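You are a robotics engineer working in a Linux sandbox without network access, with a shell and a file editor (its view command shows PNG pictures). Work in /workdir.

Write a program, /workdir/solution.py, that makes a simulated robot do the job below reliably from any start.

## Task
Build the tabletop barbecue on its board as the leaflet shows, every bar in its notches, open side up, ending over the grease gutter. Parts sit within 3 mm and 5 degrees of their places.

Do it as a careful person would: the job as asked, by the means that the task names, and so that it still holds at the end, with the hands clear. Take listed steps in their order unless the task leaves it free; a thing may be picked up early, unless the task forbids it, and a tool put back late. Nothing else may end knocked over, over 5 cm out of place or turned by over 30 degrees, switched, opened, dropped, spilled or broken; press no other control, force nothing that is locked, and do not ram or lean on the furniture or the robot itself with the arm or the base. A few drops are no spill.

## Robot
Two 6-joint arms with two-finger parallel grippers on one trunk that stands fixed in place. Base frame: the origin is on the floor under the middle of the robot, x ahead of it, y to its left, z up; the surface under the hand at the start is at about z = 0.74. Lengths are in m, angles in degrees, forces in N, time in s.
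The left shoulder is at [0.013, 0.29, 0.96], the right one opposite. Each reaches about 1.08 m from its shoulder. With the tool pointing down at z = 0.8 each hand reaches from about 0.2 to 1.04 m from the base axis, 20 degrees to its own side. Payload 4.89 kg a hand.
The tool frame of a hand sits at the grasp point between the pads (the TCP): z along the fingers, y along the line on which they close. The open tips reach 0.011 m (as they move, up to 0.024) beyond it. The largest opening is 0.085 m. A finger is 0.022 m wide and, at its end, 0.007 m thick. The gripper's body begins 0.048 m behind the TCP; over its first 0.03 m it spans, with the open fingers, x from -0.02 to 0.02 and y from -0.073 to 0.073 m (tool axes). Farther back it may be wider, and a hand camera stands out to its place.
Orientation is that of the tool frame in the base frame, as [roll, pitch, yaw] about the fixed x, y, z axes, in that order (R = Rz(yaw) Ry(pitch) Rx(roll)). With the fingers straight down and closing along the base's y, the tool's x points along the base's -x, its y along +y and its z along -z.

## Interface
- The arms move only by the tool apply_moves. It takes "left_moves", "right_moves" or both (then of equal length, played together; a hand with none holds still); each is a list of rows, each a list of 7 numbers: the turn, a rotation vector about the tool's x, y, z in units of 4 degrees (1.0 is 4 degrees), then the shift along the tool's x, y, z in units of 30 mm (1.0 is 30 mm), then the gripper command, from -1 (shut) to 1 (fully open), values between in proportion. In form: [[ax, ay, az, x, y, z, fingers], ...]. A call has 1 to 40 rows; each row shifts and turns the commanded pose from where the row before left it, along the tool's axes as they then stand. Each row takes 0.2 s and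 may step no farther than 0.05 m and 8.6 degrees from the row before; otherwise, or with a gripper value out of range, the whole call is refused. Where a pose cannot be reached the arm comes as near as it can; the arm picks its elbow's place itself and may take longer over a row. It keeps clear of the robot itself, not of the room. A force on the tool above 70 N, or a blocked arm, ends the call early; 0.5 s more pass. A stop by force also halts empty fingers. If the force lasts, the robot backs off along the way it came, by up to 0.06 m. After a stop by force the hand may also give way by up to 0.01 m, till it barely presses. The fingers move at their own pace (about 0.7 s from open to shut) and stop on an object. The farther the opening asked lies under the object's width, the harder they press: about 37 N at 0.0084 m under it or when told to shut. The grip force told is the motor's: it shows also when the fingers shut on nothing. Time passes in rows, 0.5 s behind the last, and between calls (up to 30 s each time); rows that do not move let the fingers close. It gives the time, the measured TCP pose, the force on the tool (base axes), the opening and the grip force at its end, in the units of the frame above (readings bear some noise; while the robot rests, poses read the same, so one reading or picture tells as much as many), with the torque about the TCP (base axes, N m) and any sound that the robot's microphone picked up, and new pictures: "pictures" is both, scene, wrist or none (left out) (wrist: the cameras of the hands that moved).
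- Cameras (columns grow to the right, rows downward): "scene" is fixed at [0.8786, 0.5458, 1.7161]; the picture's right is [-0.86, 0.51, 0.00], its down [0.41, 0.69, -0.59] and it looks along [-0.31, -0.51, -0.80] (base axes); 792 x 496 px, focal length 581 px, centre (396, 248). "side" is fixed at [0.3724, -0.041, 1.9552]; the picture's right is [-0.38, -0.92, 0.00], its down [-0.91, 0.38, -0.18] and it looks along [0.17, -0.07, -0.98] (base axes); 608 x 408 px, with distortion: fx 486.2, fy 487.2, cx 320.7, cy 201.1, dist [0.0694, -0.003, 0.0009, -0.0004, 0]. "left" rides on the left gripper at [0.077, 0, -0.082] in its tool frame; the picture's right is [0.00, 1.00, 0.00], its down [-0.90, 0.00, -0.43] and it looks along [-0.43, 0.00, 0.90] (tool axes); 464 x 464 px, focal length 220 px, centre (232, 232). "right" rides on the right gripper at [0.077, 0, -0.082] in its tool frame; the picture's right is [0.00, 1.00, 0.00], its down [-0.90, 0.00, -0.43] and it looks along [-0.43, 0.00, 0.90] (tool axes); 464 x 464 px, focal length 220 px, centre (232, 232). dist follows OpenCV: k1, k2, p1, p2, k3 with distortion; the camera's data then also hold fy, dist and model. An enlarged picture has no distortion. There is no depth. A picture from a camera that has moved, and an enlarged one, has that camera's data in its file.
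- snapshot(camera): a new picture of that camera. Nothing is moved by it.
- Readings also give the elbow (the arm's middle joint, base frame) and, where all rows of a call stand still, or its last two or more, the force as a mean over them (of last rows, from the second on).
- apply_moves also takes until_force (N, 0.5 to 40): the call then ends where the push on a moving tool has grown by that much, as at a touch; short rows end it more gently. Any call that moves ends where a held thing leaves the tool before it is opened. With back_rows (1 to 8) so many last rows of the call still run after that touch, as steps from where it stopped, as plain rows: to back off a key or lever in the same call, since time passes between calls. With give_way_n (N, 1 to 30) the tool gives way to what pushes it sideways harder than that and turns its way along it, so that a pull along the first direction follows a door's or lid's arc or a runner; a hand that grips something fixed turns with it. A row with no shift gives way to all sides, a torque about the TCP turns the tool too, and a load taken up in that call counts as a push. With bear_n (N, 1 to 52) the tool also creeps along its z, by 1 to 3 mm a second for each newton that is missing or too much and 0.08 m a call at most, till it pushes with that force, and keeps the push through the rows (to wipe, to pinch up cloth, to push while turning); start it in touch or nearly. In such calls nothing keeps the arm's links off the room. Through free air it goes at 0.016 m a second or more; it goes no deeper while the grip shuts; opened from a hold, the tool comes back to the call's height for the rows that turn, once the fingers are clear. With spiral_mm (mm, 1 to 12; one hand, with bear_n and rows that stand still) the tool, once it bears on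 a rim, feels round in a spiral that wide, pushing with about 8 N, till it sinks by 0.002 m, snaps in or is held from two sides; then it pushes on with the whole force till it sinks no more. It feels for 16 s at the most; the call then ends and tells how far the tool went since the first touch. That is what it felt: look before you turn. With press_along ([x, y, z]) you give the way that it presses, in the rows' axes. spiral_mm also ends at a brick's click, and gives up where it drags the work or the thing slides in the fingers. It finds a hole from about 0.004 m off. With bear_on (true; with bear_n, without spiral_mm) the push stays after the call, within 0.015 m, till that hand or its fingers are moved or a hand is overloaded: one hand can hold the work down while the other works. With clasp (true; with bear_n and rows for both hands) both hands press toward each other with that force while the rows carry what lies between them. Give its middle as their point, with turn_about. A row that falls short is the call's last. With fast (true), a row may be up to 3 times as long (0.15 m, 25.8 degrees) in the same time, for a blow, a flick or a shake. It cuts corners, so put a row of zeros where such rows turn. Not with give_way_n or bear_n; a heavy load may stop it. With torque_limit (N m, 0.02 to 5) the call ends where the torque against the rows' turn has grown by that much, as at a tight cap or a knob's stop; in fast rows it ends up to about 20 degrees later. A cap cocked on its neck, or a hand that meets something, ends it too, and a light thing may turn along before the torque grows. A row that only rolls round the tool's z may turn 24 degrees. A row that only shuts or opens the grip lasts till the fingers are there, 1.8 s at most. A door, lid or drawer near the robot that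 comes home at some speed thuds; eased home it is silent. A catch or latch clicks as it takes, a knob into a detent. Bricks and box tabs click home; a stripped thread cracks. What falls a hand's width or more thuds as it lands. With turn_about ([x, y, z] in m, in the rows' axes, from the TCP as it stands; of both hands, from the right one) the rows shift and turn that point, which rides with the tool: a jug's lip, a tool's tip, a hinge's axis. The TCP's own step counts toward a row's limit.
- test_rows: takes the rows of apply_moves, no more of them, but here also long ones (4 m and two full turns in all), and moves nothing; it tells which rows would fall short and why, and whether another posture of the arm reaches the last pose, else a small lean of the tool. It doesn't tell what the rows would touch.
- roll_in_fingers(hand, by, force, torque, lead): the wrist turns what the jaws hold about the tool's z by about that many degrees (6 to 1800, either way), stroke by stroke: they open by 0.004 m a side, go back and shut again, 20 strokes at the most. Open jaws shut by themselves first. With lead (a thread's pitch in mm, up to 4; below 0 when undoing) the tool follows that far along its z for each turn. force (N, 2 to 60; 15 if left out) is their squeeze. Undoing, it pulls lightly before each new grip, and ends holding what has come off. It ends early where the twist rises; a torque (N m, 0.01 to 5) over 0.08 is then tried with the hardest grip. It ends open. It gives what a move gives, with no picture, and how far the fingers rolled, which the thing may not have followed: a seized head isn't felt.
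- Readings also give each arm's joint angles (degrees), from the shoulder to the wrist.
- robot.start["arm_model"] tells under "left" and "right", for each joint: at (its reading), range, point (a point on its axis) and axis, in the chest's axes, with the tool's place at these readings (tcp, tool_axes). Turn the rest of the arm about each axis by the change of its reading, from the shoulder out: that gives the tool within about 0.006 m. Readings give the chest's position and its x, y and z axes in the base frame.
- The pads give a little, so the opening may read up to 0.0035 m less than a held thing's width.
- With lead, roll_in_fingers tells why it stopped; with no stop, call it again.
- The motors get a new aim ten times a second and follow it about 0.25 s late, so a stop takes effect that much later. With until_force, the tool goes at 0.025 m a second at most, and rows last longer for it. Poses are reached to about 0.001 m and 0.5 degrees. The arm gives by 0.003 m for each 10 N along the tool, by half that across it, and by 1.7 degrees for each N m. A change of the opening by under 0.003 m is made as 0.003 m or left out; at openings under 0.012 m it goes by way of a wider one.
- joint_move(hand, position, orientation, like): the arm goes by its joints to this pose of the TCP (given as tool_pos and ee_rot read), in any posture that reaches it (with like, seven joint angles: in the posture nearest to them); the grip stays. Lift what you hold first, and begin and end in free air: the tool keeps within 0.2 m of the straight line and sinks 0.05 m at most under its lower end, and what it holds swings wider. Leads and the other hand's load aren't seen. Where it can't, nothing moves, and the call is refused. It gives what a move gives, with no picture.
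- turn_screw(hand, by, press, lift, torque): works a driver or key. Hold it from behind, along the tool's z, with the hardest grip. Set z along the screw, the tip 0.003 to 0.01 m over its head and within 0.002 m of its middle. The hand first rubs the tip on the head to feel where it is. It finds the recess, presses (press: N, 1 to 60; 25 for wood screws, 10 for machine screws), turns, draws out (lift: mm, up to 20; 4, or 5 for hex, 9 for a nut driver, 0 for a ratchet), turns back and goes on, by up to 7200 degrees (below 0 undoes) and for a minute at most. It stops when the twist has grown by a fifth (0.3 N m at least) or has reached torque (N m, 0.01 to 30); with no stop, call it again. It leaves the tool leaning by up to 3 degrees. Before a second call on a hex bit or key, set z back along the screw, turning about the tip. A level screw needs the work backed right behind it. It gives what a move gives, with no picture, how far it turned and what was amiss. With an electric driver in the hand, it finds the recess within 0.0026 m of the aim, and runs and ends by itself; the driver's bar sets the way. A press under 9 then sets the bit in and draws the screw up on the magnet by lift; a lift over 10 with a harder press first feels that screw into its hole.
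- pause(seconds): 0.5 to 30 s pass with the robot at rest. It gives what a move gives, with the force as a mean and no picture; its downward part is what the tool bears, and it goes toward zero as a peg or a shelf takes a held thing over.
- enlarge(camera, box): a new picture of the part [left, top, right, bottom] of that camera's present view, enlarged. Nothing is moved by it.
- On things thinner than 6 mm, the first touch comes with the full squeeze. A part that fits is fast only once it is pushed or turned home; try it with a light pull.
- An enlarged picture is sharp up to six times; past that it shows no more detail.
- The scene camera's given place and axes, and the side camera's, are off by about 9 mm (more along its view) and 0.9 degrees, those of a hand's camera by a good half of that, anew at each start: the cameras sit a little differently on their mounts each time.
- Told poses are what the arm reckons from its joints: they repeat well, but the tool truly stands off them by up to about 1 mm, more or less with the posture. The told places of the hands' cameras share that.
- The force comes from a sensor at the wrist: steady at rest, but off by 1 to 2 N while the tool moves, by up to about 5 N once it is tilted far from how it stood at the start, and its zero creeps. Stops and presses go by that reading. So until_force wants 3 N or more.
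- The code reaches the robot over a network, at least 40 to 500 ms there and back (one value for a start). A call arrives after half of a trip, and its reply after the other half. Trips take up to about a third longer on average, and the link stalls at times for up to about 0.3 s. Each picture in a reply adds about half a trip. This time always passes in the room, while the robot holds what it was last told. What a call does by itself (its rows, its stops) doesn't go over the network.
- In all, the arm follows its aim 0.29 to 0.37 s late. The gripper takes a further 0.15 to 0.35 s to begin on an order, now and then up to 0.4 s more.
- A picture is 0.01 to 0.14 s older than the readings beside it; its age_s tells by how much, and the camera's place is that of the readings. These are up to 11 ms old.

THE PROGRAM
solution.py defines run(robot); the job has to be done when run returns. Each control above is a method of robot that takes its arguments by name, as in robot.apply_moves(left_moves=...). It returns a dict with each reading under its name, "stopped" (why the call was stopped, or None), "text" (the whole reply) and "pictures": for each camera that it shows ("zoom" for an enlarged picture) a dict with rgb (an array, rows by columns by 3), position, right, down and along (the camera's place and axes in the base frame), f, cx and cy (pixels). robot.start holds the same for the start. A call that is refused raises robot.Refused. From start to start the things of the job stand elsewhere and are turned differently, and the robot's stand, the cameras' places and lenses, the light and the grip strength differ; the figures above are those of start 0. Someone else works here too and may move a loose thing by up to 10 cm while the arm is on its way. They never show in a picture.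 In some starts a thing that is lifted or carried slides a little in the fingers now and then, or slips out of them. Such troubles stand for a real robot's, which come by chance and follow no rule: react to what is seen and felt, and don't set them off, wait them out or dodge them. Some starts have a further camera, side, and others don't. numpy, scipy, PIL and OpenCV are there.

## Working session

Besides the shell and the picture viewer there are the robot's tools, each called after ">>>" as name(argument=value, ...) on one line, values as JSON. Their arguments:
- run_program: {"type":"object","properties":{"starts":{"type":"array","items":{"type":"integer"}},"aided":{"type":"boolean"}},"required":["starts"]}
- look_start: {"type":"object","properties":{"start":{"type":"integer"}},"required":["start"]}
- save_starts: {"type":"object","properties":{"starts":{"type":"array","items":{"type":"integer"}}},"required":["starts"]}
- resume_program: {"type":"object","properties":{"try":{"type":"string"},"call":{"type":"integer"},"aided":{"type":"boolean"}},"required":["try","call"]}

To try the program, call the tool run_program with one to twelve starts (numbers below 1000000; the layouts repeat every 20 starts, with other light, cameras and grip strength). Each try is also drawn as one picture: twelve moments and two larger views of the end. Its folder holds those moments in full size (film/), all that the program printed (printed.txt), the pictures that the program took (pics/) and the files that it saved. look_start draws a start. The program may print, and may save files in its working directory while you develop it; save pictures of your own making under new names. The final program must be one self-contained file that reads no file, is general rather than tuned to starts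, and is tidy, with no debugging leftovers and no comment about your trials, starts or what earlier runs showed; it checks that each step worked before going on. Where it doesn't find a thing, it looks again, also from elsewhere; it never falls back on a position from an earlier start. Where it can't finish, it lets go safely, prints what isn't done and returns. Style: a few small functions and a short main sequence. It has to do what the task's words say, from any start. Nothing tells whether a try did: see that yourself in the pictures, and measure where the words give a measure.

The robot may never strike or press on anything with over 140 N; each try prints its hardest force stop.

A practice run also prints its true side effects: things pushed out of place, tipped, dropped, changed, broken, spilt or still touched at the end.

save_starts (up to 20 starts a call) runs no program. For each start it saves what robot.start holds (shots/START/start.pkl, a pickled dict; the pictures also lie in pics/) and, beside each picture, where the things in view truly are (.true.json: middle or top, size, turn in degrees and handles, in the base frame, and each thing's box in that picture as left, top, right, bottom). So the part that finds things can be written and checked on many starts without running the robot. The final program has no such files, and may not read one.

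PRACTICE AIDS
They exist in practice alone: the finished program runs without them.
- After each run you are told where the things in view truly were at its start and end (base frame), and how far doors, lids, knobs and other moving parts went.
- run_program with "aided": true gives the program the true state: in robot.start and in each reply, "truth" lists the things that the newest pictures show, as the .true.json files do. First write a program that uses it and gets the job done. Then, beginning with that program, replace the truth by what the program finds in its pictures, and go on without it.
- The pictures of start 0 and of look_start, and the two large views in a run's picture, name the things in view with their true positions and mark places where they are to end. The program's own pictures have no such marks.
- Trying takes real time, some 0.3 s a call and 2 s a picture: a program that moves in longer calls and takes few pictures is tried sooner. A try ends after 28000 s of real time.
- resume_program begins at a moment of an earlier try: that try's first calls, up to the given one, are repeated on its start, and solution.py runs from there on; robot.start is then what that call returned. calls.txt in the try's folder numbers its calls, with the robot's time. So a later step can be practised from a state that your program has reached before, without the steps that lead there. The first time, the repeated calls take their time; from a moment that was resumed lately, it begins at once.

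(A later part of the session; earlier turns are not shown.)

```bash
cd /workdir && cat src/a_geom.py src/b_parts.py
```

```text
import collections
import copy
import functools
import itertools

import cv2
import numpy as np
from scipy import fft
from scipy.spatial import cKDTree
from scipy.spatial.distance import cdist
from scipy.spatial.transform import Rotation

MM = 0.001
TABLE = 0.74
UP = np.array([0.0, 0.0, 1.0])


# ---------------------------------------------------------------- poses (4 x 4 matrices)

def shift(x=0.0, y=0.0, z=0.0):
    pose = np.eye(4)
    pose[:3, 3] = x, y, z
    return pose


def turn(axis, degrees):
    pose = np.eye(4)
    pose[:3, :3] = Rotation.from_euler(axis, degrees, degrees=True).as_matrix()
    return pose


def twist(step):
    """The pose (or poses) for a shift (m) followed by a rotation vector (rad)."""
    pose = np.tile(np.eye(4), (*step.shape[:-1], 1, 1))
    pose[..., :3, 3], pose[..., :3, :3] = step[..., :3], Rotation.from_rotvec(step[..., 3:]).as_matrix()
    return pose


inv = np.linalg.inv
norm = np.linalg.norm


def unit(v):
    return v / (norm(v, axis=-1, keepdims=True) + 1e-12)


def apply(pose, points):
    return np.asarray(points) @ pose[:3, :3].T + pose[:3, 3]


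def heading(pose):
    return np.degrees(np.arctan2(pose[1, 0], pose[0, 0]))


def lean(pose):
    return np.degrees(np.arccos(np.clip(pose[2, 2], -1, 1)))


def apart(a, b):
    """Distance (m) and angle (degrees) between two poses."""
    cosine = (np.trace(a[:3, :3].T @ b[:3, :3]) - 1) / 2
    return norm(a[:3, 3] - b[:3, 3]), np.degrees(np.arccos(np.clip(cosine, -1, 1)))


# ---------------------------------------------------------------- solids (drawn in mm)

def loft(rings):
    """Faces of the solid that joins a row of rings, wound so that they face outward."""
    rings = np.asarray(rings, float) * MM
    faces = [rings[0][::-1], rings[-1]]
    for a, b in zip(rings, rings[1:]):
        faces += [np.array([a[i - 1], a[i], b[i], b[i - 1]]) for i in range(len(a))]
    volume = sum(face[0] @ np.cross(face, np.roll(face, -1, 0)).sum(0) for face in faces)
    return faces if volume > 0 else [face[::-1] for face in faces]


def prism(outline, axis, start, end):
    return loft([np.insert(np.array(outline, float), axis, at, 1) for at in (start, end)])


def block(x0, x1, y0, y1, z0, z1):
    return prism([(x0, y0), (x1, y0), (x1, y1), (x0, y1)], 2, z0, z1)


def turned(steps, axis=2, centre=(0, 0), sides=20):
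    """A round solid from (radius, place along the axis) pairs."""
    angles = np.arange(sides) * 2 * np.pi / sides
    circle = np.c_[np.cos(angles), np.sin(angles)]
    return loft([np.insert(circle * radius + centre, axis, at, 1) for radius, at in steps])


def tray(half_x, half_y, height, wall):
    corners = np.array([(-1, -1), (1, -1), (1, 1), (-1, 1)])
    return loft([np.insert(corners * np.array([half_x - inset, half_y - inset], float), 2, z, 1)
                 for inset, z in ((0, 0), (0, height), (wall, height), (wall, wall))])


class Shape:
    """Points along the edges of a solid, and its triangles for hiding what lies behind it."""

    def __init__(self, faces, spacing=4 * MM):
        normals = [unit(np.cross(face, np.roll(face, -1, 0)).sum(0)) for face in faces]
        edges = {}
        for face, normal in zip(faces, normals):
            corners = [tuple(corner) for corner in face.round(7)]
            for ends in zip(corners, corners[1:] + corners[:1]):
                edges.setdefault(tuple(sorted(ends)), []).append(normal)
        rows, lengths = [], []
        for ends, sides in edges.items():
            a, b = np.array(ends)
            count = int(norm(b - a) / spacing) + 1
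            rows += [(a + (b - a) * (i + 0.5) / count, unit(b - a), *sides[:2]) for i in range(count)]
            lengths += [norm(b - a) / count] * count
        self.points, self.tangents, self.side_a, self.side_b = np.array(rows).transpose(1, 0, 2)
        self.lengths = np.array(lengths)
        self.sharp = (self.side_a * self.side_b).sum(1) < 0.85
        fans = [(f[0], f[i], f[i + 1], n) for f, n in zip(faces, normals) for i in range(1, len(f) - 1)]
        self.triangles, self.normals = np.array(fans)[:, :3], np.array(fans)[:, 3]
        self.corners = np.unique(np.vstack(faces), axis=0)

    def hides(self, eye, points, slack=0.002, see_through=False):
        """Which points lie behind the solid as seen from eye (both in the solid's frame)."""
        cones = self.triangles - eye
        volumes = np.linalg.det(cones)
        front = (see_through | ((cones[:, 0] * self.normals).sum(1) < 0)) & (abs(volumes) > 1e-13)
        weights = ((points - eye) @ inv(cones[front]).transpose(2, 1, 0)).astype(np.float32)
        behind = (weights.min(0) > 0) & (weights.sum(0) > 1 + slack)
        return behind @ -np.sign(volumes[front]) > 0.5

    def contains(self, points):
        return self.hides(np.array([0.31, 0.43, 0.59]), points, 0, see_through=True)

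    def outline(self, eye, most):
        """Indices of up to most edge points that face eye as a crease or a contour."""
        rays = eye - self.points
        a, b = (rays * self.side_a).sum(1) > 0, (rays * self.side_b).sum(1) > 0
        index = np.flatnonzero((a != b) | (a & self.sharp))
        return index[np.linspace(0, len(index) - 1, min(most, len(index))).astype(int)]


# ---------------------------------------------------------------- the parts

SAME, HALF_TURN, DOWN = np.eye(4), turn("z", 180), turn("y", 180)


class Kind(Shape):
    """A kind of thing. Its origin is the middle of its underside and x runs along its length.

    tint: how much redder than the table it looks; level: height (mm) of its clearest edges;
    sure: the likeness from which it counts as seen; twins: the turns that leave it the same.
    """

    def __init__(self, name, count, faces, tint, level, sure, twins=(SAME, HALF_TURN)):
        super().__init__(faces)
        self.name, self.count, self.tint, self.level, self.sure, self.twins = name, count, tint, level * MM, sure, twins
        self.middle = shift(z=self.corners[:, 2].max() / 2)
        random = np.random.default_rng(0)
        a, b, c = self.triangles.transpose(1, 0, 2)
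        areas = np.maximum((np.cross(b - a, c - a) * self.normals).sum(1), 0) / 2
        picks = random.choice(len(areas), 400 + int(areas.sum() / (7 * MM) ** 2), p=areas / areas.sum())
        spots = (random.dirichlet((1, 1, 1), len(picks))[:, :, None] * self.triangles[picks]).sum(1)
        solid = self.contains(spots - 0.3 * MM * self.normals[picks])
        self.spots, self.spot_normals = spots[solid], self.normals[picks][solid]
        self.cloud = np.vstack([self.spots, self.points[self.sharp]])
        along = abs(self.tangents).argmax(1)
        self.rarity = np.bincount(along, self.lengths, 3)[along] ** -0.5

    def has_tint(self, tint):
        return (tint > self.tint[0]) & (tint < self.tint[1])


HOLES = [(x, y) for x in (-126, 126) for y in (-60, 60)]
NOTCHES = [-90, -54, -18, 18, 54, 90]


def board_faces():
    faces = block(-149.7, 149.7, -109.7, 109.7, 0, 24)
    for hole in HOLES:
        faces += turned([(5.6, 23.9), (5.6, 24)], centre=hole, sides=12)
    return faces


def firebox_faces():
    faces = tray(112, 82, 58, 2)
    hook = [(-82, 23), (-114, 23), (-114, 34), (-111, 34), (-111, 26), (-82, 26)]
    for side in (-1, 1):
        faces += block(side * 112, side * 138, -74, 74, 0, 2)
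        faces += prism(hook, 0, side * 70 - 6, side * 70 + 6)
        faces += turned([(8, -28), (8, 28)], 1, (side * 140, 36), 16)
    for hole in HOLES:
        faces += turned([(6, 1.9), (6, 2)], centre=hole, sides=12)
    return faces


def grate_faces():
    faces = block(-14, 14, -11, 11, 15, 16.5) + turned([(8, 24), (8, 38)])
    for i in range(10):
        faces += turned([(1.5, -105), (1.5, 105)], 0, ((i - 4.5) * 16.25, 15), 12)
    for x in (-93, 93):
        faces += turned([(1.5, -72), (1.5, 72)], 1, (x, 12), 12)
        for y in (-70, 70):
            faces += block(x - 1.2, x + 1.2, y - 1.2, y + 1.2, 0, 11)
    return faces


def rail_faces():
    half = [(105, 0), (109, 4), (109, 8.5), (122, 8.5), (122, 34)]
    for x in NOTCHES[:2:-1]:
        half += [(x + 11.5, 34), (x + 4.7, 27), (x - 4.7, 27), (x - 11.5, 34)]
    return prism(half + [(-x, z) for x, z in half[::-1]], 1, -2, 2)


def bar_faces():
    half = [(4, 0), (10, 6), (10, 16), (8.8, 16), (8.8, 6.5), (3.5, 1.2)]
    return prism(half + [(-y, z) for y, z in half[::-1]], 0, -92, 92)


def leg_faces():
    return turned([(3.4, 0), (5, 2.5), (5, 12), (8, 12), (8, 54), (5, 54), (5, 63.5), (3.4, 66)], sides=24)


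def rack_faces():
    faces = []
    for side in (-1, 1):
        faces += block(side * 48, side * 61, -111, 111, 0, 18) + block(-48, 48, side * 99, side * 111, 0, 8)
    return faces


def stand_faces():
    return block(-88, 88, -40, 40, 0, 12) + block(-78, -62, -40, 40, 12, 26) + block(62, 78, -40, 40, 12, 26)


STEEL, BLACK, WOOD, RED, ANY = (0.05, 0.26), (0.08, 0.35), (0.2, 0.58), (0.3, 9), (-9, 9)
SPINS = [turn("z", angle) for angle in range(0, 360, 30)]
LEG_ENDS = SAME, shift(z=66 * MM) @ DOWN
BOARD = Kind("board", 1, board_faces(), RED, 24, 0.5)
LEG = Kind("leg", 4, leg_faces(), (0.02, 0.35), 60, 0.3, [spin @ end for spin in SPINS for end in LEG_ENDS])
FIREBOX = Kind("firebox", 1, firebox_faces(), BLACK, 58, 0.45, [SAME])
GRATE = Kind("coal grate", 1, grate_faces(), ANY, 15, 0.4)
GUTTER = Kind("grease gutter", 1, tray(106, 12.5, 20, 1.2), RED, 16, 0.45)
RAIL = Kind("notched rail", 2, rail_faces(), ANY, 32, 0.35)
BAR = Kind("grill bar", 6, bar_faces(), STEEL, 12, 0.48)
HOLDER = Kind("leg holder", 1, block(-94.7, 94.7, -21.6, 21.6, 0, 20), WOOD, 20, 0.55)
STAND = Kind("rail stand", 1, stand_faces(), WOOD, 14, 0.35)
RACK = Kind("bar rack", 1, rack_faces(), WOOD, 14, 0.2)
LEAFLET = Kind("leaflet", 1, prism([(0, 0), (0, 3), (154, 262), (200, 0)], 1, -212, 212), STEEL, 3, 0.6, [SAME])
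FIREBOX.rarity[FIREBOX.points[:, 1] < -83 * MM] *= 3
LEG.rarity = np.where(abs(LEG.tangents[:, 2]) > 0.5, 1, 0.6)
GRATE.rarity[norm(GRATE.points[:, :2], axis=1) < 19 * MM] *= 3


def lying(kind, axis, degrees):
    """The pose of a thing that lies turned over on the plane z = 0."""
    pose = turn(axis, degrees) @ inv(kind.middle)
    return shift(z=-apply(pose, kind.corners)[:, 2].min()) @ pose


FALLEN = {
    LEG: [lying(LEG, "y", 90)],
    RAIL: [lying(RAIL, "x", angle) for angle in (0, 90)],
    GUTTER: [lying(GUTTER, "x", angle) for angle in (0, 90, 180)],
    BAR: [lying(BAR, "x", angle) for angle in (0, 45, 90, 180)],
}
ROLLS = {RAIL: [180], GUTTER: [90, 180, 270], BAR: range(45, 360, 45)}
SOCKETS = {
    LEG: (HOLDER, [shift(x * MM, 0, 8 * MM) for x in (-72, -24, 24, 72)]),
    RAIL: (STAND, [shift(0, y * MM, 12 * MM) for y in (-22, 22)]),
    BAR: (RACK, [shift(0, y * MM, 12 * MM) for y in NOTCHES]),
}

Step = collections.namedtuple("Step", "kind base seat depth")
STEPS = [
    *(Step(LEG, BOARD, shift(x * MM, y * MM, 12 * MM), 12 * MM) for x, y in HOLES),
    Step(FIREBOX, BOARD, shift(z=66 * MM), 12 * MM),
    Step(GRATE, FIREBOX, shift(z=3.3 * MM), 55 * MM),
    Step(GUTTER, FIREBOX, shift(0, -96.5 * MM, 26 * MM), 32 * MM),
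    *(Step(RAIL, FIREBOX, shift(0, y * MM, z * MM), (58 - z) * MM) for y, z in ((-52, 34), (52, 37.5))),
    *(Step(BAR, FIREBOX, shift(x * MM, -8 * MM, 62.5 * MM) @ turn("zx", (90, 1.9)), 7 * MM) for x in NOTCHES),
]


# ---------------------------------------------------------------- the gripper

WIDE = 0.085


def tip_reach(opening):
    """How far the fingertips stand beyond the TCP at an opening."""
    return np.sqrt(0.05715 ** 2 - (opening / 2 - 0.0048) ** 2) - 0.0325


def hand_boxes(opening):
    """The gripper and its camera as boxes (x0, x1, y0, y1, z0, z1 in mm, tool frame)."""
    half, tip = opening / MM / 2, tip_reach(opening) / MM
    boxes = [(-20, 20, -60 - half / 3, 60 + half / 3, -100, -46), (-60, 100, -42, 42, -150, -84)]
    for side in (-1, 1):
        for wide, inner, outer, top, end in ((11, 0, 7, 38, 0), (7.5, 7, 13.5, 38, 6), (15, 0, 36, 72, 37),
                                             (18, 36, 46 - half / 3, 72, 46)):
            boxes.append((-wide, wide, *sorted((side * (half + inner), side * (half + outer))), tip - top, tip - end))
    return np.array(boxes)


@functools.lru_cache(None)
def hand_shape(opening_mm):
    """What of the gripper can hide things from a camera."""
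    boxes = np.delete(hand_boxes(opening_mm * MM), 1, 0) + np.array([-1.5, 1.5, -0.1, 0.1, -1.5, 1.5])
    boxes[0, 5] = -57
    return Shape([face for box in boxes for face in block(*box)], spacing=1)


@functools.lru_cache(None)
def hand_cloud(opening):
    return Shape([face for box in hand_boxes(opening) for face in block(*box)], spacing=6 * MM).points


def gap(boxes, points):
    """The least distance (up to 4 cm) from boxes to points; below zero where a point is inside."""
    low, high = boxes[:, None, ::2] * MM, boxes[:, None, 1::2] * MM
    points = points[((points > low.min(0) - 0.04) & (points < high.max(0) + 0.04)).all(1)]
    return np.maximum(low - points, points - high).max(2).min(initial=0.04)


Grip = collections.namedtuple("Grip", "pose width opening cost")


def grips(frames, width, opening, places=(0,), leans=(0, -15, 15, -30, 30)):
    """Grips with the fingertips at the origin of each frame, coming down its z and closing along its y."""
    return [Grip(frame @ shift(x * MM, 0, 8 * MM) @ turn("y", tilt) @ side @ DOWN @ shift(z=8 * MM - tip_reach(width * MM)),
                 width * MM, opening * MM, abs(x) / 30 + abs(tilt) / 15)
            for frame in frames for x in places for tilt in leans for side in (SAME, HALF_TURN)]


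def fallen_grips(kind):
    """Grips from above, across the whole width, on a long part that has fallen over."""
    found = []
    for rest in FALLEN[kind]:
        sides = apply(rest, kind.corners)[:, 1]
        width = np.ptp(sides) / MM
        for twin in kind.twins if lean(rest) > 1 else ():
            frame = twin @ inv(rest) @ shift(0, (sides.min() + sides.max()) / 2)
            for height, leans in [(-5, (0,)), (0.5, (0,)), (-1, (-30, 30)), (5, (-30, 30))][:4 - (kind is RAIL)]:
                found += grips([frame @ shift(z=height * MM)], width, width + 7, (-40, 40, -70, 70), leans)
    return found


ALONG = (0, -25, 25, -50, 50, -75, 75)
LEG_SIDES = [spin @ turn("y", 90) for spin in SPINS]
GRIPS = {
    LEG: grips([end @ spin @ shift(z=29 * MM) for spin in SPINS[:6] for end in LEG_ENDS], 16, 32, leans=(0, -20, 20))
    + grips([LEG.middle @ side @ shift(z=-MM) for side in LEG_SIDES], 16, 28, leans=(-45, 45))
    + grips([LEG.middle @ side @ shift(z=-6 * MM) for side in LEG_SIDES], 16, 28, (-21, 21), (0,)),
    FIREBOX: grips([shift(0, y * MM, 24 * MM) for y in (-81, 81)], 3, 24, (0, -30, 30), (0, -15, 15)),
    GRATE: grips([spin @ shift(z=20 * MM) for spin in SPINS[:6]], 16, 36),
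    GUTTER: grips([shift(0, y * MM, 6 * MM) for y in (-11, 11)], 3, 14, ALONG) + fallen_grips(GUTTER),
    RAIL: grips([shift(z=9 * MM)], 4, 20, ALONG) + fallen_grips(RAIL),
    BAR: grips([shift(z=8.5 * MM)], 20, 28, ALONG) + fallen_grips(BAR),
}
```

```bash
cd /workdir && cat src/g_job.py
```

```text
# ---------------------------------------------------------------- the job

SURVEY = [(0.5, 0.52, 0), (0.8, 0.56, 10), (0.65, 0.42, 0), (0.8, 0.32, 10), (0.5, 0.28, 0), (0.65, 0.16, 0),
          (0.78, 0.06, 10), (0.5, 0.03, 0)]
NUDGES = [(0, 0), (0, 0), (0, 1.5), (0, -1.5), (1.5, 0), (-1.5, 0)]
SPARE_TRIES = 14


class Builder:
    def __init__(self, robot):
        self.hands = left, right = Hand(robot, "left"), Hand(robot, "right")
        left.partner, right.partner = right, left
        self.scene, self.unsure = Scene(), []
        self.changes = itertools.cycle([SAME, shift(-0.07, 0.03) @ turn("z", 70), shift(-0.04, -0.03) @ turn("z", -70)])

    # ------------------------------------------------------------ getting about

    def park(self, hand):
        if not hand.load and apart(hand.pose, hand.rest)[0] > 0.02:
            self.travel(hand, hand.rest)

    def travel(self, hand, goal, **options):
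        """Go to a pose over the top of everything, with the other arm out of the way unless it holds something."""
        if goal is not hand.rest:
            self.park(hand.partner)
        boxes, cloud, far = hand.boxes(), self.scene.cloud(hand.load), apart(hand.pose, goal)[0] > 0.15
        for height in np.arange(0, 0.3, 0.02) + max(hand.pose[2, 3], goal[2, 3], TABLE + 0.15 * far):
            first, last = (hand.within_reach(shift(z=height - pose[2, 3]) @ pose) for pose in (hand.pose, goal))
            tightest = hand.within_reach(min(hand.path(first, last, 0.03), key=lambda pose: norm(hand.outward(pose))))
            way = hand.path(first, tightest, 0.03) + hand.path(tightest, last, 0.03)
            if height > TABLE + 0.38 or all(self.scene.clearance(hand, pose, boxes, cloud) > (0.035 if far else 0.008) for pose in way):
                break
        hand.move(first, tightest, last, goal, **options)

    # ------------------------------------------------------------ looking

    def look_from(self, hand, pose):
        self.travel(hand, pose, pictures="wrist")
        return hand.view()

    def survey(self):
        """A chart of the whole table, from other places than the last time."""
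        views, change = [], next(self.changes)
        for hand in self.hands:
            hand.set_fingers(WIDE)
            poses = [shift(x, y * hand.sign, TABLE + 0.28) @ turn("y", -tilt) @ change @ DOWN for x, y, tilt in SURVEY]
            own = [self.look_from(hand, hand.within_reach(pose)) for pose in poses]
            hand.table_redness = bare_redness(own)
            views += own
        return Chart(views)

    def find_board(self, chart):
        """Find the board and calibrate both cameras on it; tells whether that worked."""
        board, scores = chart.guesses(BOARD, shift(z=TABLE), chart.mask([chart.table_top()]), 1)[0][1], []
        for hand in self.hands[::-1]:
            views = Chart([view for view in chart.views if view.hand is hand]).best_views(BOARD, board, 3)
            views += [self.look_from(hand, shift(*board[:3, 3] + z * UP) @ turn("z", yaw - 25 * hand.sign) @ DOWN)
                      for yaw, z in ((-90, 0.22), (0, 0.14), (90, 0.22))]
            board = calibrate(hand, views, board)
            scores += [likeness(BOARD, board, [view]) for view in views]
        self.scene.things = [Thing(BOARD, board)] * bool(min(scores) > BOARD.sure)
        return bool(self.scene.things)

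    def get_to_know_the_table(self):
        chart = self.survey()
        if not self.find_board(chart):
            raise Mishap("the board was not found")
        chart = Chart(chart.views)
        self.scene.table = chart.table_top()
        for kind in KINDS:
            self.scene.discover(chart, kind)

    def look_around(self, place):
        """A chart of a spot from three sides."""
        hand = min(self.hands, key=lambda hand: norm(hand.base - place))
        above = hand.wrist(hand.within_reach(shift(max(place[0], 0.36), place[1], TABLE + 0.24) @ DOWN))[0]
        poses = [hand.within_reach(above @ turn("z", roll) @ shift(0.02)) for roll in (-120, 0, 120)]
        cloud, views = self.scene.cloud(), []
        for pose in poses[::-1] if hand.posture(hand.pose)[1] > 0 else poses:
            while self.scene.clearance(hand, pose, hand_boxes(WIDE), cloud) < 0.02:
                pose = shift(-0.01, 0, 0.005) @ pose
            self.travel(hand, pose)
            hand.set_fingers(WIDE)
            views.append(hand.view())
        return Chart(views, place[:2], (240, 240))

    def review(self, chart, reach, wanted=None):
        """Bring what is known of the things within reach of the chart's centre up to date."""
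        scene = self.scene
        scene.follow_board(chart)
        for thing in list(scene.things):
            if thing.kind in (BOARD, LEAFLET) or norm(thing.centre[:2] - chart.centre) > reach:
                continue
            views = chart.best_views(*thing)[::-1]
            if not thing.step:
                stays = scene.refit(thing, views, trials_for(*thing, 6, 6)[:1])
            else:
                hidden = any(other.step and covers(other, thing) for other in scene.things)
                stays = hidden or scene.verify(thing, thing.step, views, 3 * MM)
            if not stays:
                scene.things.remove(thing)
        for kind in KINDS:
            scene.discover(chart, kind, kind is wanted)

    def side_view(self, hand, tool):
        """A view of the place of a grip from farther back and beside it."""
        cloud = self.scene.cloud()
        poses = [hand.within_reach(tool @ shift(x, y, -0.1)) for x in (-0.03, 0.03) for y in (-0.07, 0.07)]
        return self.look_from(hand, max(poses, key=lambda pose: self.scene.clearance(hand, pose, hand.boxes(), cloud)
                                        - hand.posture(pose)[0] / 100 - (inv(tool) @ pose)[0, 3] / 10))

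    def post_watcher(self, hand):
        """Aim the other hand's camera from the side at what this hand holds."""
        watcher, target, cloud = hand.partner, hand.load.centre, self.scene.cloud()
        bearing = np.degrees(np.arctan2(*(target - watcher.rest[:3, 3])[1::-1]))

        def cost(pose):
            space = min(cdist(hand.bones(hand.pose), watcher.bones(pose)).min() - 0.16,
                        self.scene.clearance(watcher, pose, watcher.boxes(), cloud))
            return watcher.strain(pose) + abs(pose[:3, 1] @ hand.pose[:3, 1]) + 8 * norm(pose[:3, 3] - target) - 100 * space

        aims = [turn("z", bearing + swing) @ turn("y", -38) @ DOWN for swing in range(-60, 61, 20)]
        post = min((shift(*target - apply(aim @ MOUNT, (0, 0, distance))) @ aim for aim in aims for distance in (0.32, 0.4, 0.48)), key=cost)
        if cost(post) < np.inf:
            self.travel(watcher, post)

    def check_load(self, hand, views):
        """See how the load sits in the fingers, in which it may have slid."""
        sag = 3 if hand.load.kind is FIREBOX else 0.5
        rooms = [leeway(1.5, 0.5, 1.5, sag, 0.7, 0.5), leeway(6, 1, 10, sag, 8, 1), leeway(18, 1, 32, sag, 30, 1)]
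        trials = [(hand.load.pose, room, 0.025 * rank) for rank, room in enumerate(rooms)]
        if not self.scene.refit(hand.load, views, trials, 0.7, pivot=hand.pose @ shift(z=0.015), crowd=2400):
            raise Mishap(f"the {hand.load.kind.name} does not sit in the fingers as it should")
        hand.held = inv(hand.pose) @ hand.load.pose

    # ------------------------------------------------------------ handling

    def choose(self, step):
        """A loose part for the step and the carries that bring it there. Without one, look over the table again."""
        for again in (False, True):
            if again:
                self.review(self.survey(), 9, step.kind)
            seats = self.scene.seats(step)
            for thing in self.scene.loose(step.kind, seats[0][:3, 3]):
                plan = Planner(self.scene, self.hands, thing, seats).plan()
                if plan:
                    return thing, plan
        self.unsure = self.scene.loose(step.kind, seats[0][:3, 3])[:1]
        raise Mishap(f"no {step.kind.name} is to be had")

    def approach(self, thing, carry):
        """Bring the open fingers before the thing and look at it; tells whether it lies about as expected."""
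        hand, tool = carry.hand, thing.pose @ carry.grip.pose
        hand.set_fingers(carry.grip.opening)
        views = [self.side_view(hand, tool), self.look_from(hand, tool @ BACK)]
        if hand.partner.load:
            self.check_load(hand.partner, views)
        elif not self.scene.refit(thing, views, trials_for(*thing, 6, 6)):
            self.scene.doubts.append(thing.pose)
            raise Mishap(f"the {thing.kind.name} is not where it was")
        return np.less(apart(tool, thing.pose @ carry.grip.pose), (8 * MM, 6)).all()

    def grasp(self, thing, carry):
        hand, grip, tool = carry.hand, carry.grip, thing.pose @ carry.grip.pose
        hand.grip = grip
        if hand.feel(tool @ BACK, tool) or apart(hand.pose, tool)[0] < 2.5 * MM:
            hand.set_fingers(0)
        if abs(hand.width - grip.width) > 2 * MM:
            self.scene.doubts.append(thing.pose)
            raise Mishap(f"the fingers did not close on the {thing.kind.name}")
        off = inv(hand.pose) @ tool
        hand.load, hand.held = thing, shift(off[0, 3], 0, off[2, 3]) @ turn("y", np.degrees(off[0, 2])) @ inv(grip.pose)

    def fetch(self, step):
        """Pick up a part for the step, passing it from hand to hand if need be; returns the last carry."""
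        thing, plan = self.choose(step)
        self.unsure = [thing]
        if not self.approach(thing, plan[0]):
            plan = Planner(self.scene, self.hands, thing, self.scene.seats(step)).plan()
            if not plan or not self.approach(thing, plan[0]):
                raise Mishap(f"it is not clear how the {thing.kind.name} lies")
        hand = plan[0].hand
        self.grasp(thing, plan[0])
        start = hand.pose
        if not hand.lift(RISE @ start):
            hand.feel(start, force=12)
            hand.let_go()
            raise Mishap(f"the {thing.kind.name} is caught")
        if len(plan) > 1:
            self.travel(hand, plan[0].goal @ inv(hand.held))
            if not self.approach(thing, plan[1]):
                hand.move(plan[0].goal @ inv(hand.held), stride=0.01)
                self.approach(thing, plan[1])
            self.grasp(thing, plan[1])
            hand.let_go()
            hand.move(hand.pose @ BACK @ BACK)
        return plan[-1]

    def insert(self, step, carry):
        """Lower the load into its seat, feeling about a little if it does not go in."""
        hand, base = carry.hand, self.scene.base(step)
        seat = inv(base.pose) @ carry.goal

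        def above(height, x=0, y=0):
            return base.pose @ shift(x * MM, y * MM, height) @ seat @ inv(hand.held)

        def look():
            views = [hand.view(), hand.partner.close_up(hand.load)]
            self.check_load(hand, views)
            return views[0]

        def height():
            return (hand.load.pose @ step.kind.middle - base.pose @ seat @ step.kind.middle)[2, 3]

        self.travel(hand, above(max(step.depth + 0.04, 0.07)), pictures="wrist")
        self.post_watcher(hand)
        views, entry = [look()], step.depth + 7 * MM
        hand.feel(above(max(height(), entry)), above(entry), pictures="wrist")
        slack, force = (2, 8) if step.kind is LEG else (0.3, 5)
        for nudge in NUDGES:
            views.append(look())
            if not (self.scene.refine(base, views[-2:], slack) or self.scene.refine(base, [hand.partner.view()], slack)):
                self.unsure.append(self.scene.every(BOARD)[0])
                raise Mishap(f"the {base.kind.name} is not where it was")
            if not (hand.feel(above(entry, *nudge), above(6 * MM, *nudge), force=force)
                    and hand.feel(above(-0.7 * MM, *nudge), stride=2 * MM, force=force)) and height() > 2 * MM:
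                look()
            if height() < 3 * MM:
                return
            hand.lift(shift(z=entry - height()) @ hand.pose, pictures="wrist")
        self.unsure.append(self.scene.every(BOARD)[0])
        raise Mishap(f"the {step.kind.name} does not go in")

    def set_down(self, hand):
        """Put the load down on the nearest free spot of the table."""
        kind, cloud = hand.load.kind, self.scene.cloud(hand.load)
        lowered = shift(z=TABLE + 0.012 - apply(hand.load.pose, kind.corners)[:, 2].min()) @ hand.pose
        low, high = self.scene.table.min(0) + 0.14, self.scene.table.max(0) - 0.14
        spots = [shift(x - lowered[0, 3], y - lowered[1, 3]) @ lowered
                 for x in np.arange(low[0], high[0], 0.04) for y in np.arange(low[1], high[1], 0.04)]
        boxes = hand.boxes() + np.array([-25, 25, -25, 25, 0, 0])
        spot = max((spot for spot in spots if hand.strain(RISE @ spot, 90) < np.inf), default=lowered,
                   key=lambda spot: min(0.005, gap(boxes, apply(inv(spot), cloud))) - apart(spot, lowered)[0] / 1000)
        self.travel(hand, RISE @ spot)
        hand.feel(shift(z=-0.02) @ spot, stride=3 * MM)

    def build_in(self, step):
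        carry = self.fetch(step)
        hand, thing, base = carry.hand, carry.hand.load, self.scene.base(step)
        self.insert(step, carry)
        tool = hand.pose
        hand.let_go(pictures="wrist")
        views = [hand.view(), self.side_view(hand, tool)]
        if step.kind is FIREBOX:
            views = self.look_around(thing.centre).views
        self.scene.refine(base, views, 2 if step.base is BOARD else 0.5)
        self.scene.verify(thing, step, views, 2.2 * MM)
        if not thing.step:
            raise Mishap(f"the {step.kind.name} does not sit in its place")

    def empty_hands(self):
        for hand in sorted(self.hands, key=lambda hand: bool(hand.load)):
            if hand.load and not hand.partner.load:
                self.set_down(hand)
                self.unsure = [thing for thing in self.unsure if thing is not hand.load]
            if hand.grip:
                hand.let_go()

    def recover(self):
        """After a mishap, free the hands and find out what has become of the things concerned."""
        self.empty_hands()
        while self.unsure:
            thing = self.unsure.pop()
            if thing.kind is not BOARD:
                self.scene.things = self.scene.besides(thing)
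            self.review(self.look_around(thing.centre), 0.16, thing.kind)

    def advance(self):
        """Do the next thing that is to be done; tells whether the barbecue is finished."""
        self.recover()
        if not self.scene.things:
            self.get_to_know_the_table()
        for step in self.scene.open_steps()[:1]:
            self.build_in(step)
            self.unsure = []
        if not self.scene.open_steps():
            self.review(self.look_around(self.scene.every(FIREBOX)[0].centre), 0.16)
        return not self.scene.open_steps()

    def stand_back(self):
        self.empty_hands()
        for hand in self.hands:
            self.park(hand)
        return True


def persist(robot, action, tries):
    """Repeat an action, through mishaps, until it tells that it is done."""
    for _ in range(tries):
        try:
            if action():
                return
        except (Mishap, robot.Refused) as mishap:
            print(f"Trouble: {mishap}")


def run(robot):
    builder = Builder(robot)
    persist(robot, builder.advance, len(STEPS) + SPARE_TRIES)
    persist(robot, builder.stand_back, 3)
    missing = [step.kind.name for step in builder.scene.open_steps()]
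    print("Not done: " + ", ".join(missing) if missing else "The barbecue is built.")
```

```bash
cd /workdir && cat src/c_vision.py
```

```text
# ---------------------------------------------------------------- seeing

MOUNT = shift(0.077, 0, -0.082) @ turn("y", -25.42) @ turn("z", 90)
SLOPES = 12


def edge_field(image):
    """Edge strength (0 to 1) and doubled direction of a colour picture, as complex numbers."""
    detail = image - cv2.GaussianBlur(image, (0, 0), 4)
    slope = (cv2.Sobel(detail, -1, 1, 0) + 1j * cv2.Sobel(detail, -1, 0, 1)) / np.float32(8)
    plain = (cv2.Sobel(image, -1, 1, 0) + 1j * cv2.Sobel(image, -1, 0, 1)) / np.float32(8)
    light = cv2.GaussianBlur(image.mean(2), (0, 0), 2) + 25
    power = np.maximum((slope * plain.conj()).real.sum(2), 0) / light ** 2
    field = (plain ** 2).sum(2)
    field = cv2.GaussianBlur(field.real, (0, 0), 0.6) + 1j * cv2.GaussianBlur(field.imag, (0, 0), 0.6)
    return field / (abs(field) + 1e-6) * 1.3 * power / (power + 0.8 * cv2.GaussianBlur(power, (0, 0), 2.5) + 0.04 ** 2)


def sample(image, pixels, smooth=cv2.INTER_LINEAR):
    return cv2.remap(image, pixels.astype(np.float32), None, smooth, borderMode=cv2.BORDER_REPLICATE)


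class View:
    """A picture from a hand's camera. It follows that hand's camera calibration."""

    def __init__(self, picture, hand):
        self.hand, self.tool = hand, hand.pose
        self.grippers = [(hand_shape(round(each.width / MM)), each.pose) for each in (hand, hand.partner)]
        self.focal, self.centre = picture["f"], np.array([picture["cx"], picture["cy"]]) - 0.5
        self.image = cv2.GaussianBlur(picture["rgb"].astype(np.float32), (0, 0), 0.7)
        self.size = np.array(self.image.shape[1::-1])
        self.redness = np.log((self.image[..., 0] + 8) / (self.image[..., 1] + 8))

    @property
    def camera(self):
        return self.tool @ self.hand.mount

    def edges(self):
        """One map of edge strength for each direction."""
        field = edge_field(self.image)
        turns = np.exp(-2j * np.pi * np.arange(SLOPES) / SLOPES).astype(np.complex64)
        return np.array([np.clip(2 * (field * t).real - abs(field), 0, 1) * 255 for t in turns], np.uint8)

    def project(self, points):
        """Pixels of points that are given in the camera's frame."""
        return points[..., :2] / np.maximum(points[..., 2:], 0.005) * self.focal + self.centre

    def shows(self, points, others):
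        pixels = self.project(apply(inv(self.camera), points))
        shown = ((pixels > 2) & (pixels < self.size - 3)).all(1)
        for shape, pose in [*self.grippers, *others]:
            frame = self.project(apply(inv(self.camera) @ pose, shape.corners))
            doubt = shown & ((pixels > frame.min(0)) & (pixels < frame.max(0))).all(1)
            if doubt.any():
                shown[doubt] = ~shape.hides(apply(inv(pose), self.camera[:3, 3]), apply(inv(pose), points[doubt]))
        return shown

    def without(self, things):
        """A copy that lacks the edges which the things account for."""
        view = copy.copy(self)
        view.edges = self.edges.copy()
        for sketch, slope in itertools.product([Sketch(self, *thing, (), 4000) for thing in things], range(SLOPES)):
            cv2.polylines(view.edges[slope], sketch.strokes[(sketch.slopes - slope + 2) % SLOPES < 5], False, 0, 4)
        return view


class Sketch:
    """The edges and surface spots of a thing that one view should show at a pose."""

    def __init__(self, view, kind, pose, others, most=400):
        self.view, self.kind, self.pose, self.solids = view, kind, pose, [(kind, pose), *others]
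        self.seen = seen = inv(view.camera) @ pose
        eye = inv(seen)[:3, 3]
        index = kind.outline(eye, most)
        index = index[view.shows(apply(pose, kind.points[index]), self.solids)]
        self.points = kind.points[index]
        self.pixels = view.project(apply(seen, self.points))
        runs = view.project(apply(seen, self.points + kind.tangents[index] * kind.lengths[index, None])) - self.pixels
        self.strokes = np.rint(np.stack([self.pixels - runs / 2, self.pixels + runs / 2], 1)).astype(np.int32)
        self.along = unit(runs)
        self.across = self.along[:, ::-1] * (1, -1)
        self.slopes = np.round(np.arctan2(*self.across.T[::-1]) / np.pi * SLOPES).astype(int) % SLOPES
        self.weights = norm(runs, axis=1) * kind.rarity[index]
        self.facing = (unit(eye - kind.spots[:800]) * kind.spot_normals[:800]).sum(1)
        spots = kind.spots[:800][(self.facing > 0.2) & (kind.spot_normals[:800] @ pose[2, :3] > 0.5)][:most // 4]
        self.spots = spots[view.shows(apply(pose, spots), self.solids)]

    def coverage(self):
        """The share of the picture's edges on the thing that the sketch accounts for."""
        view, index = self.view, np.flatnonzero(self.facing > 0)
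        index = index[view.shows(apply(self.pose, self.kind.spots[index]), self.solids)]
        u, v = np.rint(view.project(apply(self.seen, self.kind.spots[index]))).astype(int).T
        drawing = cv2.polylines(np.ones(view.size[::-1], np.uint8), self.strokes, False, 0)
        strengths = view.edges[:, v, u].max(0) * self.facing[index]
        return strengths @ (cv2.distanceTransform(drawing, cv2.DIST_L2, 3)[v, u] < 1.8) / (strengths.sum() + 1)

    def support(self, poses, slack=0):
        """For each pose, the share of edges found in the picture and of spots with the right tint."""
        view = self.view
        seen = (inv(view.camera) @ poses).astype(np.float32)

        def cells(points):
            pixels = view.project(points.astype(np.float32) @ seen[:, :3, :3].transpose(0, 2, 1) + seen[:, None, :3, 3])
            return np.clip(np.rint(pixels), 0, view.size - 1).astype(int).transpose(2, 0, 1)

        u, v = cells(self.points)
        found = view.edges[self.slopes, v, u]
        for step in (-slack, slack) if slack else ():
            du, dv = np.rint(self.across * step).astype(int).T
            found = np.maximum(found, view.edges[self.slopes, (v + dv) % view.size[1], (u + du) % view.size[0]])
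        u, v = cells(self.spots)
        right = self.kind.has_tint(view.redness[v, u] - view.hand.table_redness)
        return np.array([found @ self.weights / self.weights.sum() / 255, (right.sum(1) + 0.5) / (len(self.spots) + 0.5)])

    def snap(self, reach):
        """Find the nearest picture edge across each drawn edge, within reach pixels."""
        steps = np.arange(-reach - 1, reach + 1.01, 0.5)
        lines = self.pixels[:, None] + self.across[:, None] * steps[:, None]
        colours = sum(sample(self.view.image, lines + s * self.along[:, None], cv2.INTER_CUBIC) for s in (-1.5, 0, 1.5))
        slope = norm(colours[:, 2:] - colours[:, :-2], axis=2) / (colours.mean((1, 2))[:, None] + 75)
        before, at, after, steps = slope[:, :-2], slope[:, 1:-1], slope[:, 2:], steps[2:-2]
        merit = ((at > before) & (at >= after) & (at > 0.03)) * at / (at + 0.08)
        best = np.arange(len(at)), (merit * np.exp(-(1.3 * steps / reach) ** 2)).argmax(1)
        bend = np.minimum(before[best] - 2 * at[best] + after[best], -1e-6)
        offsets = steps[best[1]] + np.clip((before[best] - after[best]) / bend / 4, -0.5, 0.5)
        self.found, self.trust = self.pixels + self.across * offsets[:, None], merit[best]

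    def misses(self, seen):
        return ((self.view.project(apply(seen, self.points)) - self.found) * self.across).sum(1)


def sketches_of(kind, pose, views, others, most=400):
    return [s for s in (Sketch(view, kind, pose, others, most) for view in views) if len(s.points) > 12]


def support(sketches, poses, slack=0):
    return np.average([s.support(poses, slack) for s in sketches], 0, [s.weights.sum() for s in sketches])


def likeness(kind, pose, views, others=(), unseen=0.0):
    """From 0 to 1: how well the views bear out that such a thing is at that pose."""
    sketches = sketches_of(kind, pose, views, others)
    if not sketches:
        return unseen
    edges, tint = support(sketches, pose[None], 1)[:, 0]
    return edges * min(1.0, 0.25 + tint)


def solve_step(sketches, seen_at, x, reach):
    """One robust Gauss-Newton step on x (in units of its leeway); seen_at(sketch, x) is the pose in the camera."""
    system, pull = np.eye(len(x)) * 4, x * 4
    for sketch in sketches:
        sketch.snap(reach)
        misses = sketch.misses(seen_at(sketch, x))
        slopes = np.array([sketch.misses(seen_at(sketch, x + dx)) - misses for dx in np.eye(len(x)) * 1e-3]) / 1e-3
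        weights = sketch.trust / (1 + (3 * misses / reach) ** 2) * 40 * sketch.weights / sketch.weights.sum()
        system, pull = system + (slopes * weights) @ slopes.T, pull + (slopes * weights) @ misses
    return x - np.linalg.solve(system, pull)


def leeway(x=0, y=0, z=0, roll=0, pitch=0, yaw=0):
    """How far a pose may be off, from mm and degrees."""
    return np.r_[np.array([x, y, z]) * MM, np.radians([roll, pitch, yaw])]


def fit(kind, guess, views, room, others=(), pivot=None, crowd=600):
    """The pose near guess that matches the views best. room is its leeway in the pivot's frame."""
    pivot = guess @ kind.middle if pivot is None else pivot
    random, x = np.random.default_rng(0), np.zeros(6)

    def pose_at(x):
        return pivot @ twist(x * room) @ inv(pivot) @ guess

    sketches = sketches_of(kind, guess, views, others, 200)
    if sketches and crowd:
        tries = np.vstack([x, random.uniform(-1, 1, (crowd, 6)), random.normal(0, 0.25, (crowd // 2, 6))])
        for spread in (0.25, 0.15, 0.08, 0.04, 0.02, 0):
            edges, tint = support(sketches, pose_at(tries))
            best = tries[np.argsort(0.01 * (tries ** 2 * (room > 0)).sum(1) - edges - 0.5 * tint)[:12]]
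            tries = np.vstack([best, best.repeat(crowd // 24, 0) + random.normal(0, spread, (crowd // 24 * 12, 6))])
        x = best[0]
    for reach in (3, 2, 2):
        sketches = sketches_of(kind, pose_at(x), views, others)
        x = solve_step(sketches, lambda s, x: inv(s.view.camera) @ pose_at(x), x, reach)
    return pose_at(x)


def match(kind, trials, views, others, **options):
    """The merit and pose of the best fit. Each trial is a guess, its leeway and a handicap."""
    finds = []
    for guess, room, handicap in trials:
        pose = fit(kind, guess, views, room, others, **options)
        sketches = sketches_of(kind, pose, views, others, 2000) if kind in ROLLS else []
        coverage = np.average([s.coverage() for s in sketches], 0, [s.weights.sum() for s in sketches]) if sketches else 1
        finds.append((likeness(kind, pose, views, others) * coverage - handicap, pose))
    return max(finds, key=lambda find: find[0])


def bare_redness(views):
    """The redness of the bare table: the commonest in views of it."""
    counts, bounds = np.histogram([view.redness[:view.size[1] // 2] for view in views], 200, (-1, 1))
    return bounds[np.convolve(counts, np.hanning(7), "same").argmax()] + 0.005


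def calibrate(hand, views, board):
    """Find how the hand's camera sits on its mount from views of the board; returns the board's pose."""
    room = np.r_[leeway(20, 20, 20, 2, 2, 2), leeway(30, 30, yaw=10)]
    x = np.zeros(12)

    def poses_at(x):
        return MOUNT @ twist((x * room)[:6]), board @ twist((x * room)[6:])

    def seen_at(sketch, x):
        mount, pose = poses_at(x)
        return inv(sketch.view.tool @ mount) @ pose

    for reach in (20, 16, 12, 10, 8, 6, 4, 3, 2, 2):
        x = solve_step(sketches_of(BOARD, poses_at(x)[1], views, ()), seen_at, x, reach)
        hand.mount = poses_at(x)[0]
    return poses_at(x)[1]


class Chart:
    """The views merged into maps of a part of the table as seen from above."""

    CELL = 2.5 * MM

    def __init__(self, views, centre=(0.7, 0.0), cells=(400, 720)):
        self.views, self.levels, self.centre, self.cells = views, {}, centre, cells
        self.corner = np.array(centre) - np.array(cells) * self.CELL / 2

    def level(self, height):
        """Edges and tint as they are if everything lies at that height."""
        key = round(height / (6 * MM))
        if key not in self.levels:
            grid = np.dstack([*(np.indices(self.cells) * self.CELL + self.corner[:, None, None]),
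                              np.full(self.cells, height)]).astype(np.float32)
            edges, tint, total = 0, -1e-3, 1e-3
            for view in self.views:
                points = cv2.transform(grid, inv(view.camera)[:3])
                pixels = view.project(points)
                clear = np.zeros(view.size[::-1], np.float32)
                clear[3:-3, 3:-3] = 1
                for triangle in view.project(apply(inv(view.hand.mount), view.grippers[0][0].triangles)):
                    cv2.fillConvexPoly(clear, triangle.astype(np.int32), 0)
                weight = sample(cv2.erode(clear, np.ones((9, 9))), pixels) / (points ** 2).sum(2) ** 4
                edges = edges + weight * edge_field(sample(view.image, pixels))
                tint, total = tint + weight * (sample(view.redness, pixels) - view.hand.table_redness), total + weight
            self.levels[key] = edges / total, tint / total
        return self.levels[key]

    def table_top(self):
        """The corners of the table's outline."""
        bare = cv2.morphologyEx((abs(self.level(TABLE)[1]) < 0.04).astype(np.uint8), cv2.MORPH_OPEN, np.ones((11, 11)))
        _, patches, sizes, _ = cv2.connectedComponentsWithStats(bare)
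        bare[sizes[patches, cv2.CC_STAT_AREA] < bare.sum() / 20] = 0
        return self.corner + cv2.convexHull(cv2.findNonZero(bare))[:, 0, ::-1] * self.CELL

    def mask(self, polygons):
        mask = np.zeros(self.cells, np.uint8)
        for polygon in polygons:
            cv2.fillConvexPoly(mask, np.rint((polygon[:, :2] - self.corner) / self.CELL).astype(np.int32)[:, ::-1], 1)
        return cv2.dilate(mask, np.ones((3, 3))) > 0

    def guesses(self, kind, rest, free, count):
        """Scores and likeliest poses in the free cells of a thing that lies as rest, but for its place and heading."""
        height = rest[2, 3] + kind.level if lean(rest) < 1 else apply(rest, kind.corners)[:, 2].max() - 2 * MM
        edges, tint = self.level(height)
        maps = fft.fft2(np.array([edges * free, kind.has_tint(tint) * free], np.complex64))
        eye = apply(inv(rest), (0.01, 0.02, 9))
        index = kind.outline(eye, 2000)
        index = index[~kind.hides(eye, kind.points[index], 1e-4)]
        points, tangents = apply(rest, kind.points[index]), kind.tangents[index] @ rest[:3, :3].T
        strokes = -(tangents[:, 1] + 1j * tangents[:, 0]) ** 2 * kind.lengths[index] * kind.rarity[index]
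        strokes *= np.exp(-((points[:, 2] - height) / 0.03) ** 2)
        spots = apply(rest, kind.spots[~kind.hides(eye, kind.spots, 1e-4)])
        spots = spots[spots[:, 2] < height + 0.05]
        best, best_yaw = np.full(self.cells, -9, np.float32), np.zeros(self.cells)
        for yaw in range(0, 360 // len(kind.twins) if lean(rest) < 1 else 360, 3):
            stamps = np.zeros((2, *self.cells), np.complex64)
            values = strokes / abs(strokes).sum() * np.exp(-2j * np.radians(yaw)), 0.5 / len(spots)
            for stamp, places, value in zip(stamps, (points, spots), values):
                np.add.at(stamp, tuple(np.rint(apply(turn("z", yaw), places)[:, :2].T / self.CELL).astype(int)), value)
            score = fft.ifft2((maps * fft.fft2(stamps).conj()).sum(0)).real
            best_yaw[score > best] = yaw
            best = np.maximum(best, score)
        peaks = np.argwhere(best == cv2.dilate(best, np.ones((9, 9))))
        peaks = sorted(map(tuple, peaks), key=lambda cell: -best[cell])[:count]
        return [(best[cell], shift(*self.corner + np.array(cell) * self.CELL) @ turn("z", best_yaw[cell]) @ rest)
                for cell in peaks]

    def best_views(self, kind, pose, count=4):
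        points = apply(pose, kind.spots[:40])
        return sorted(self.views, key=lambda view: -view.shows(points, ()).sum()
                      / norm(view.camera[:3, 3] - pose[:3, 3]) ** 2)[:count]
```

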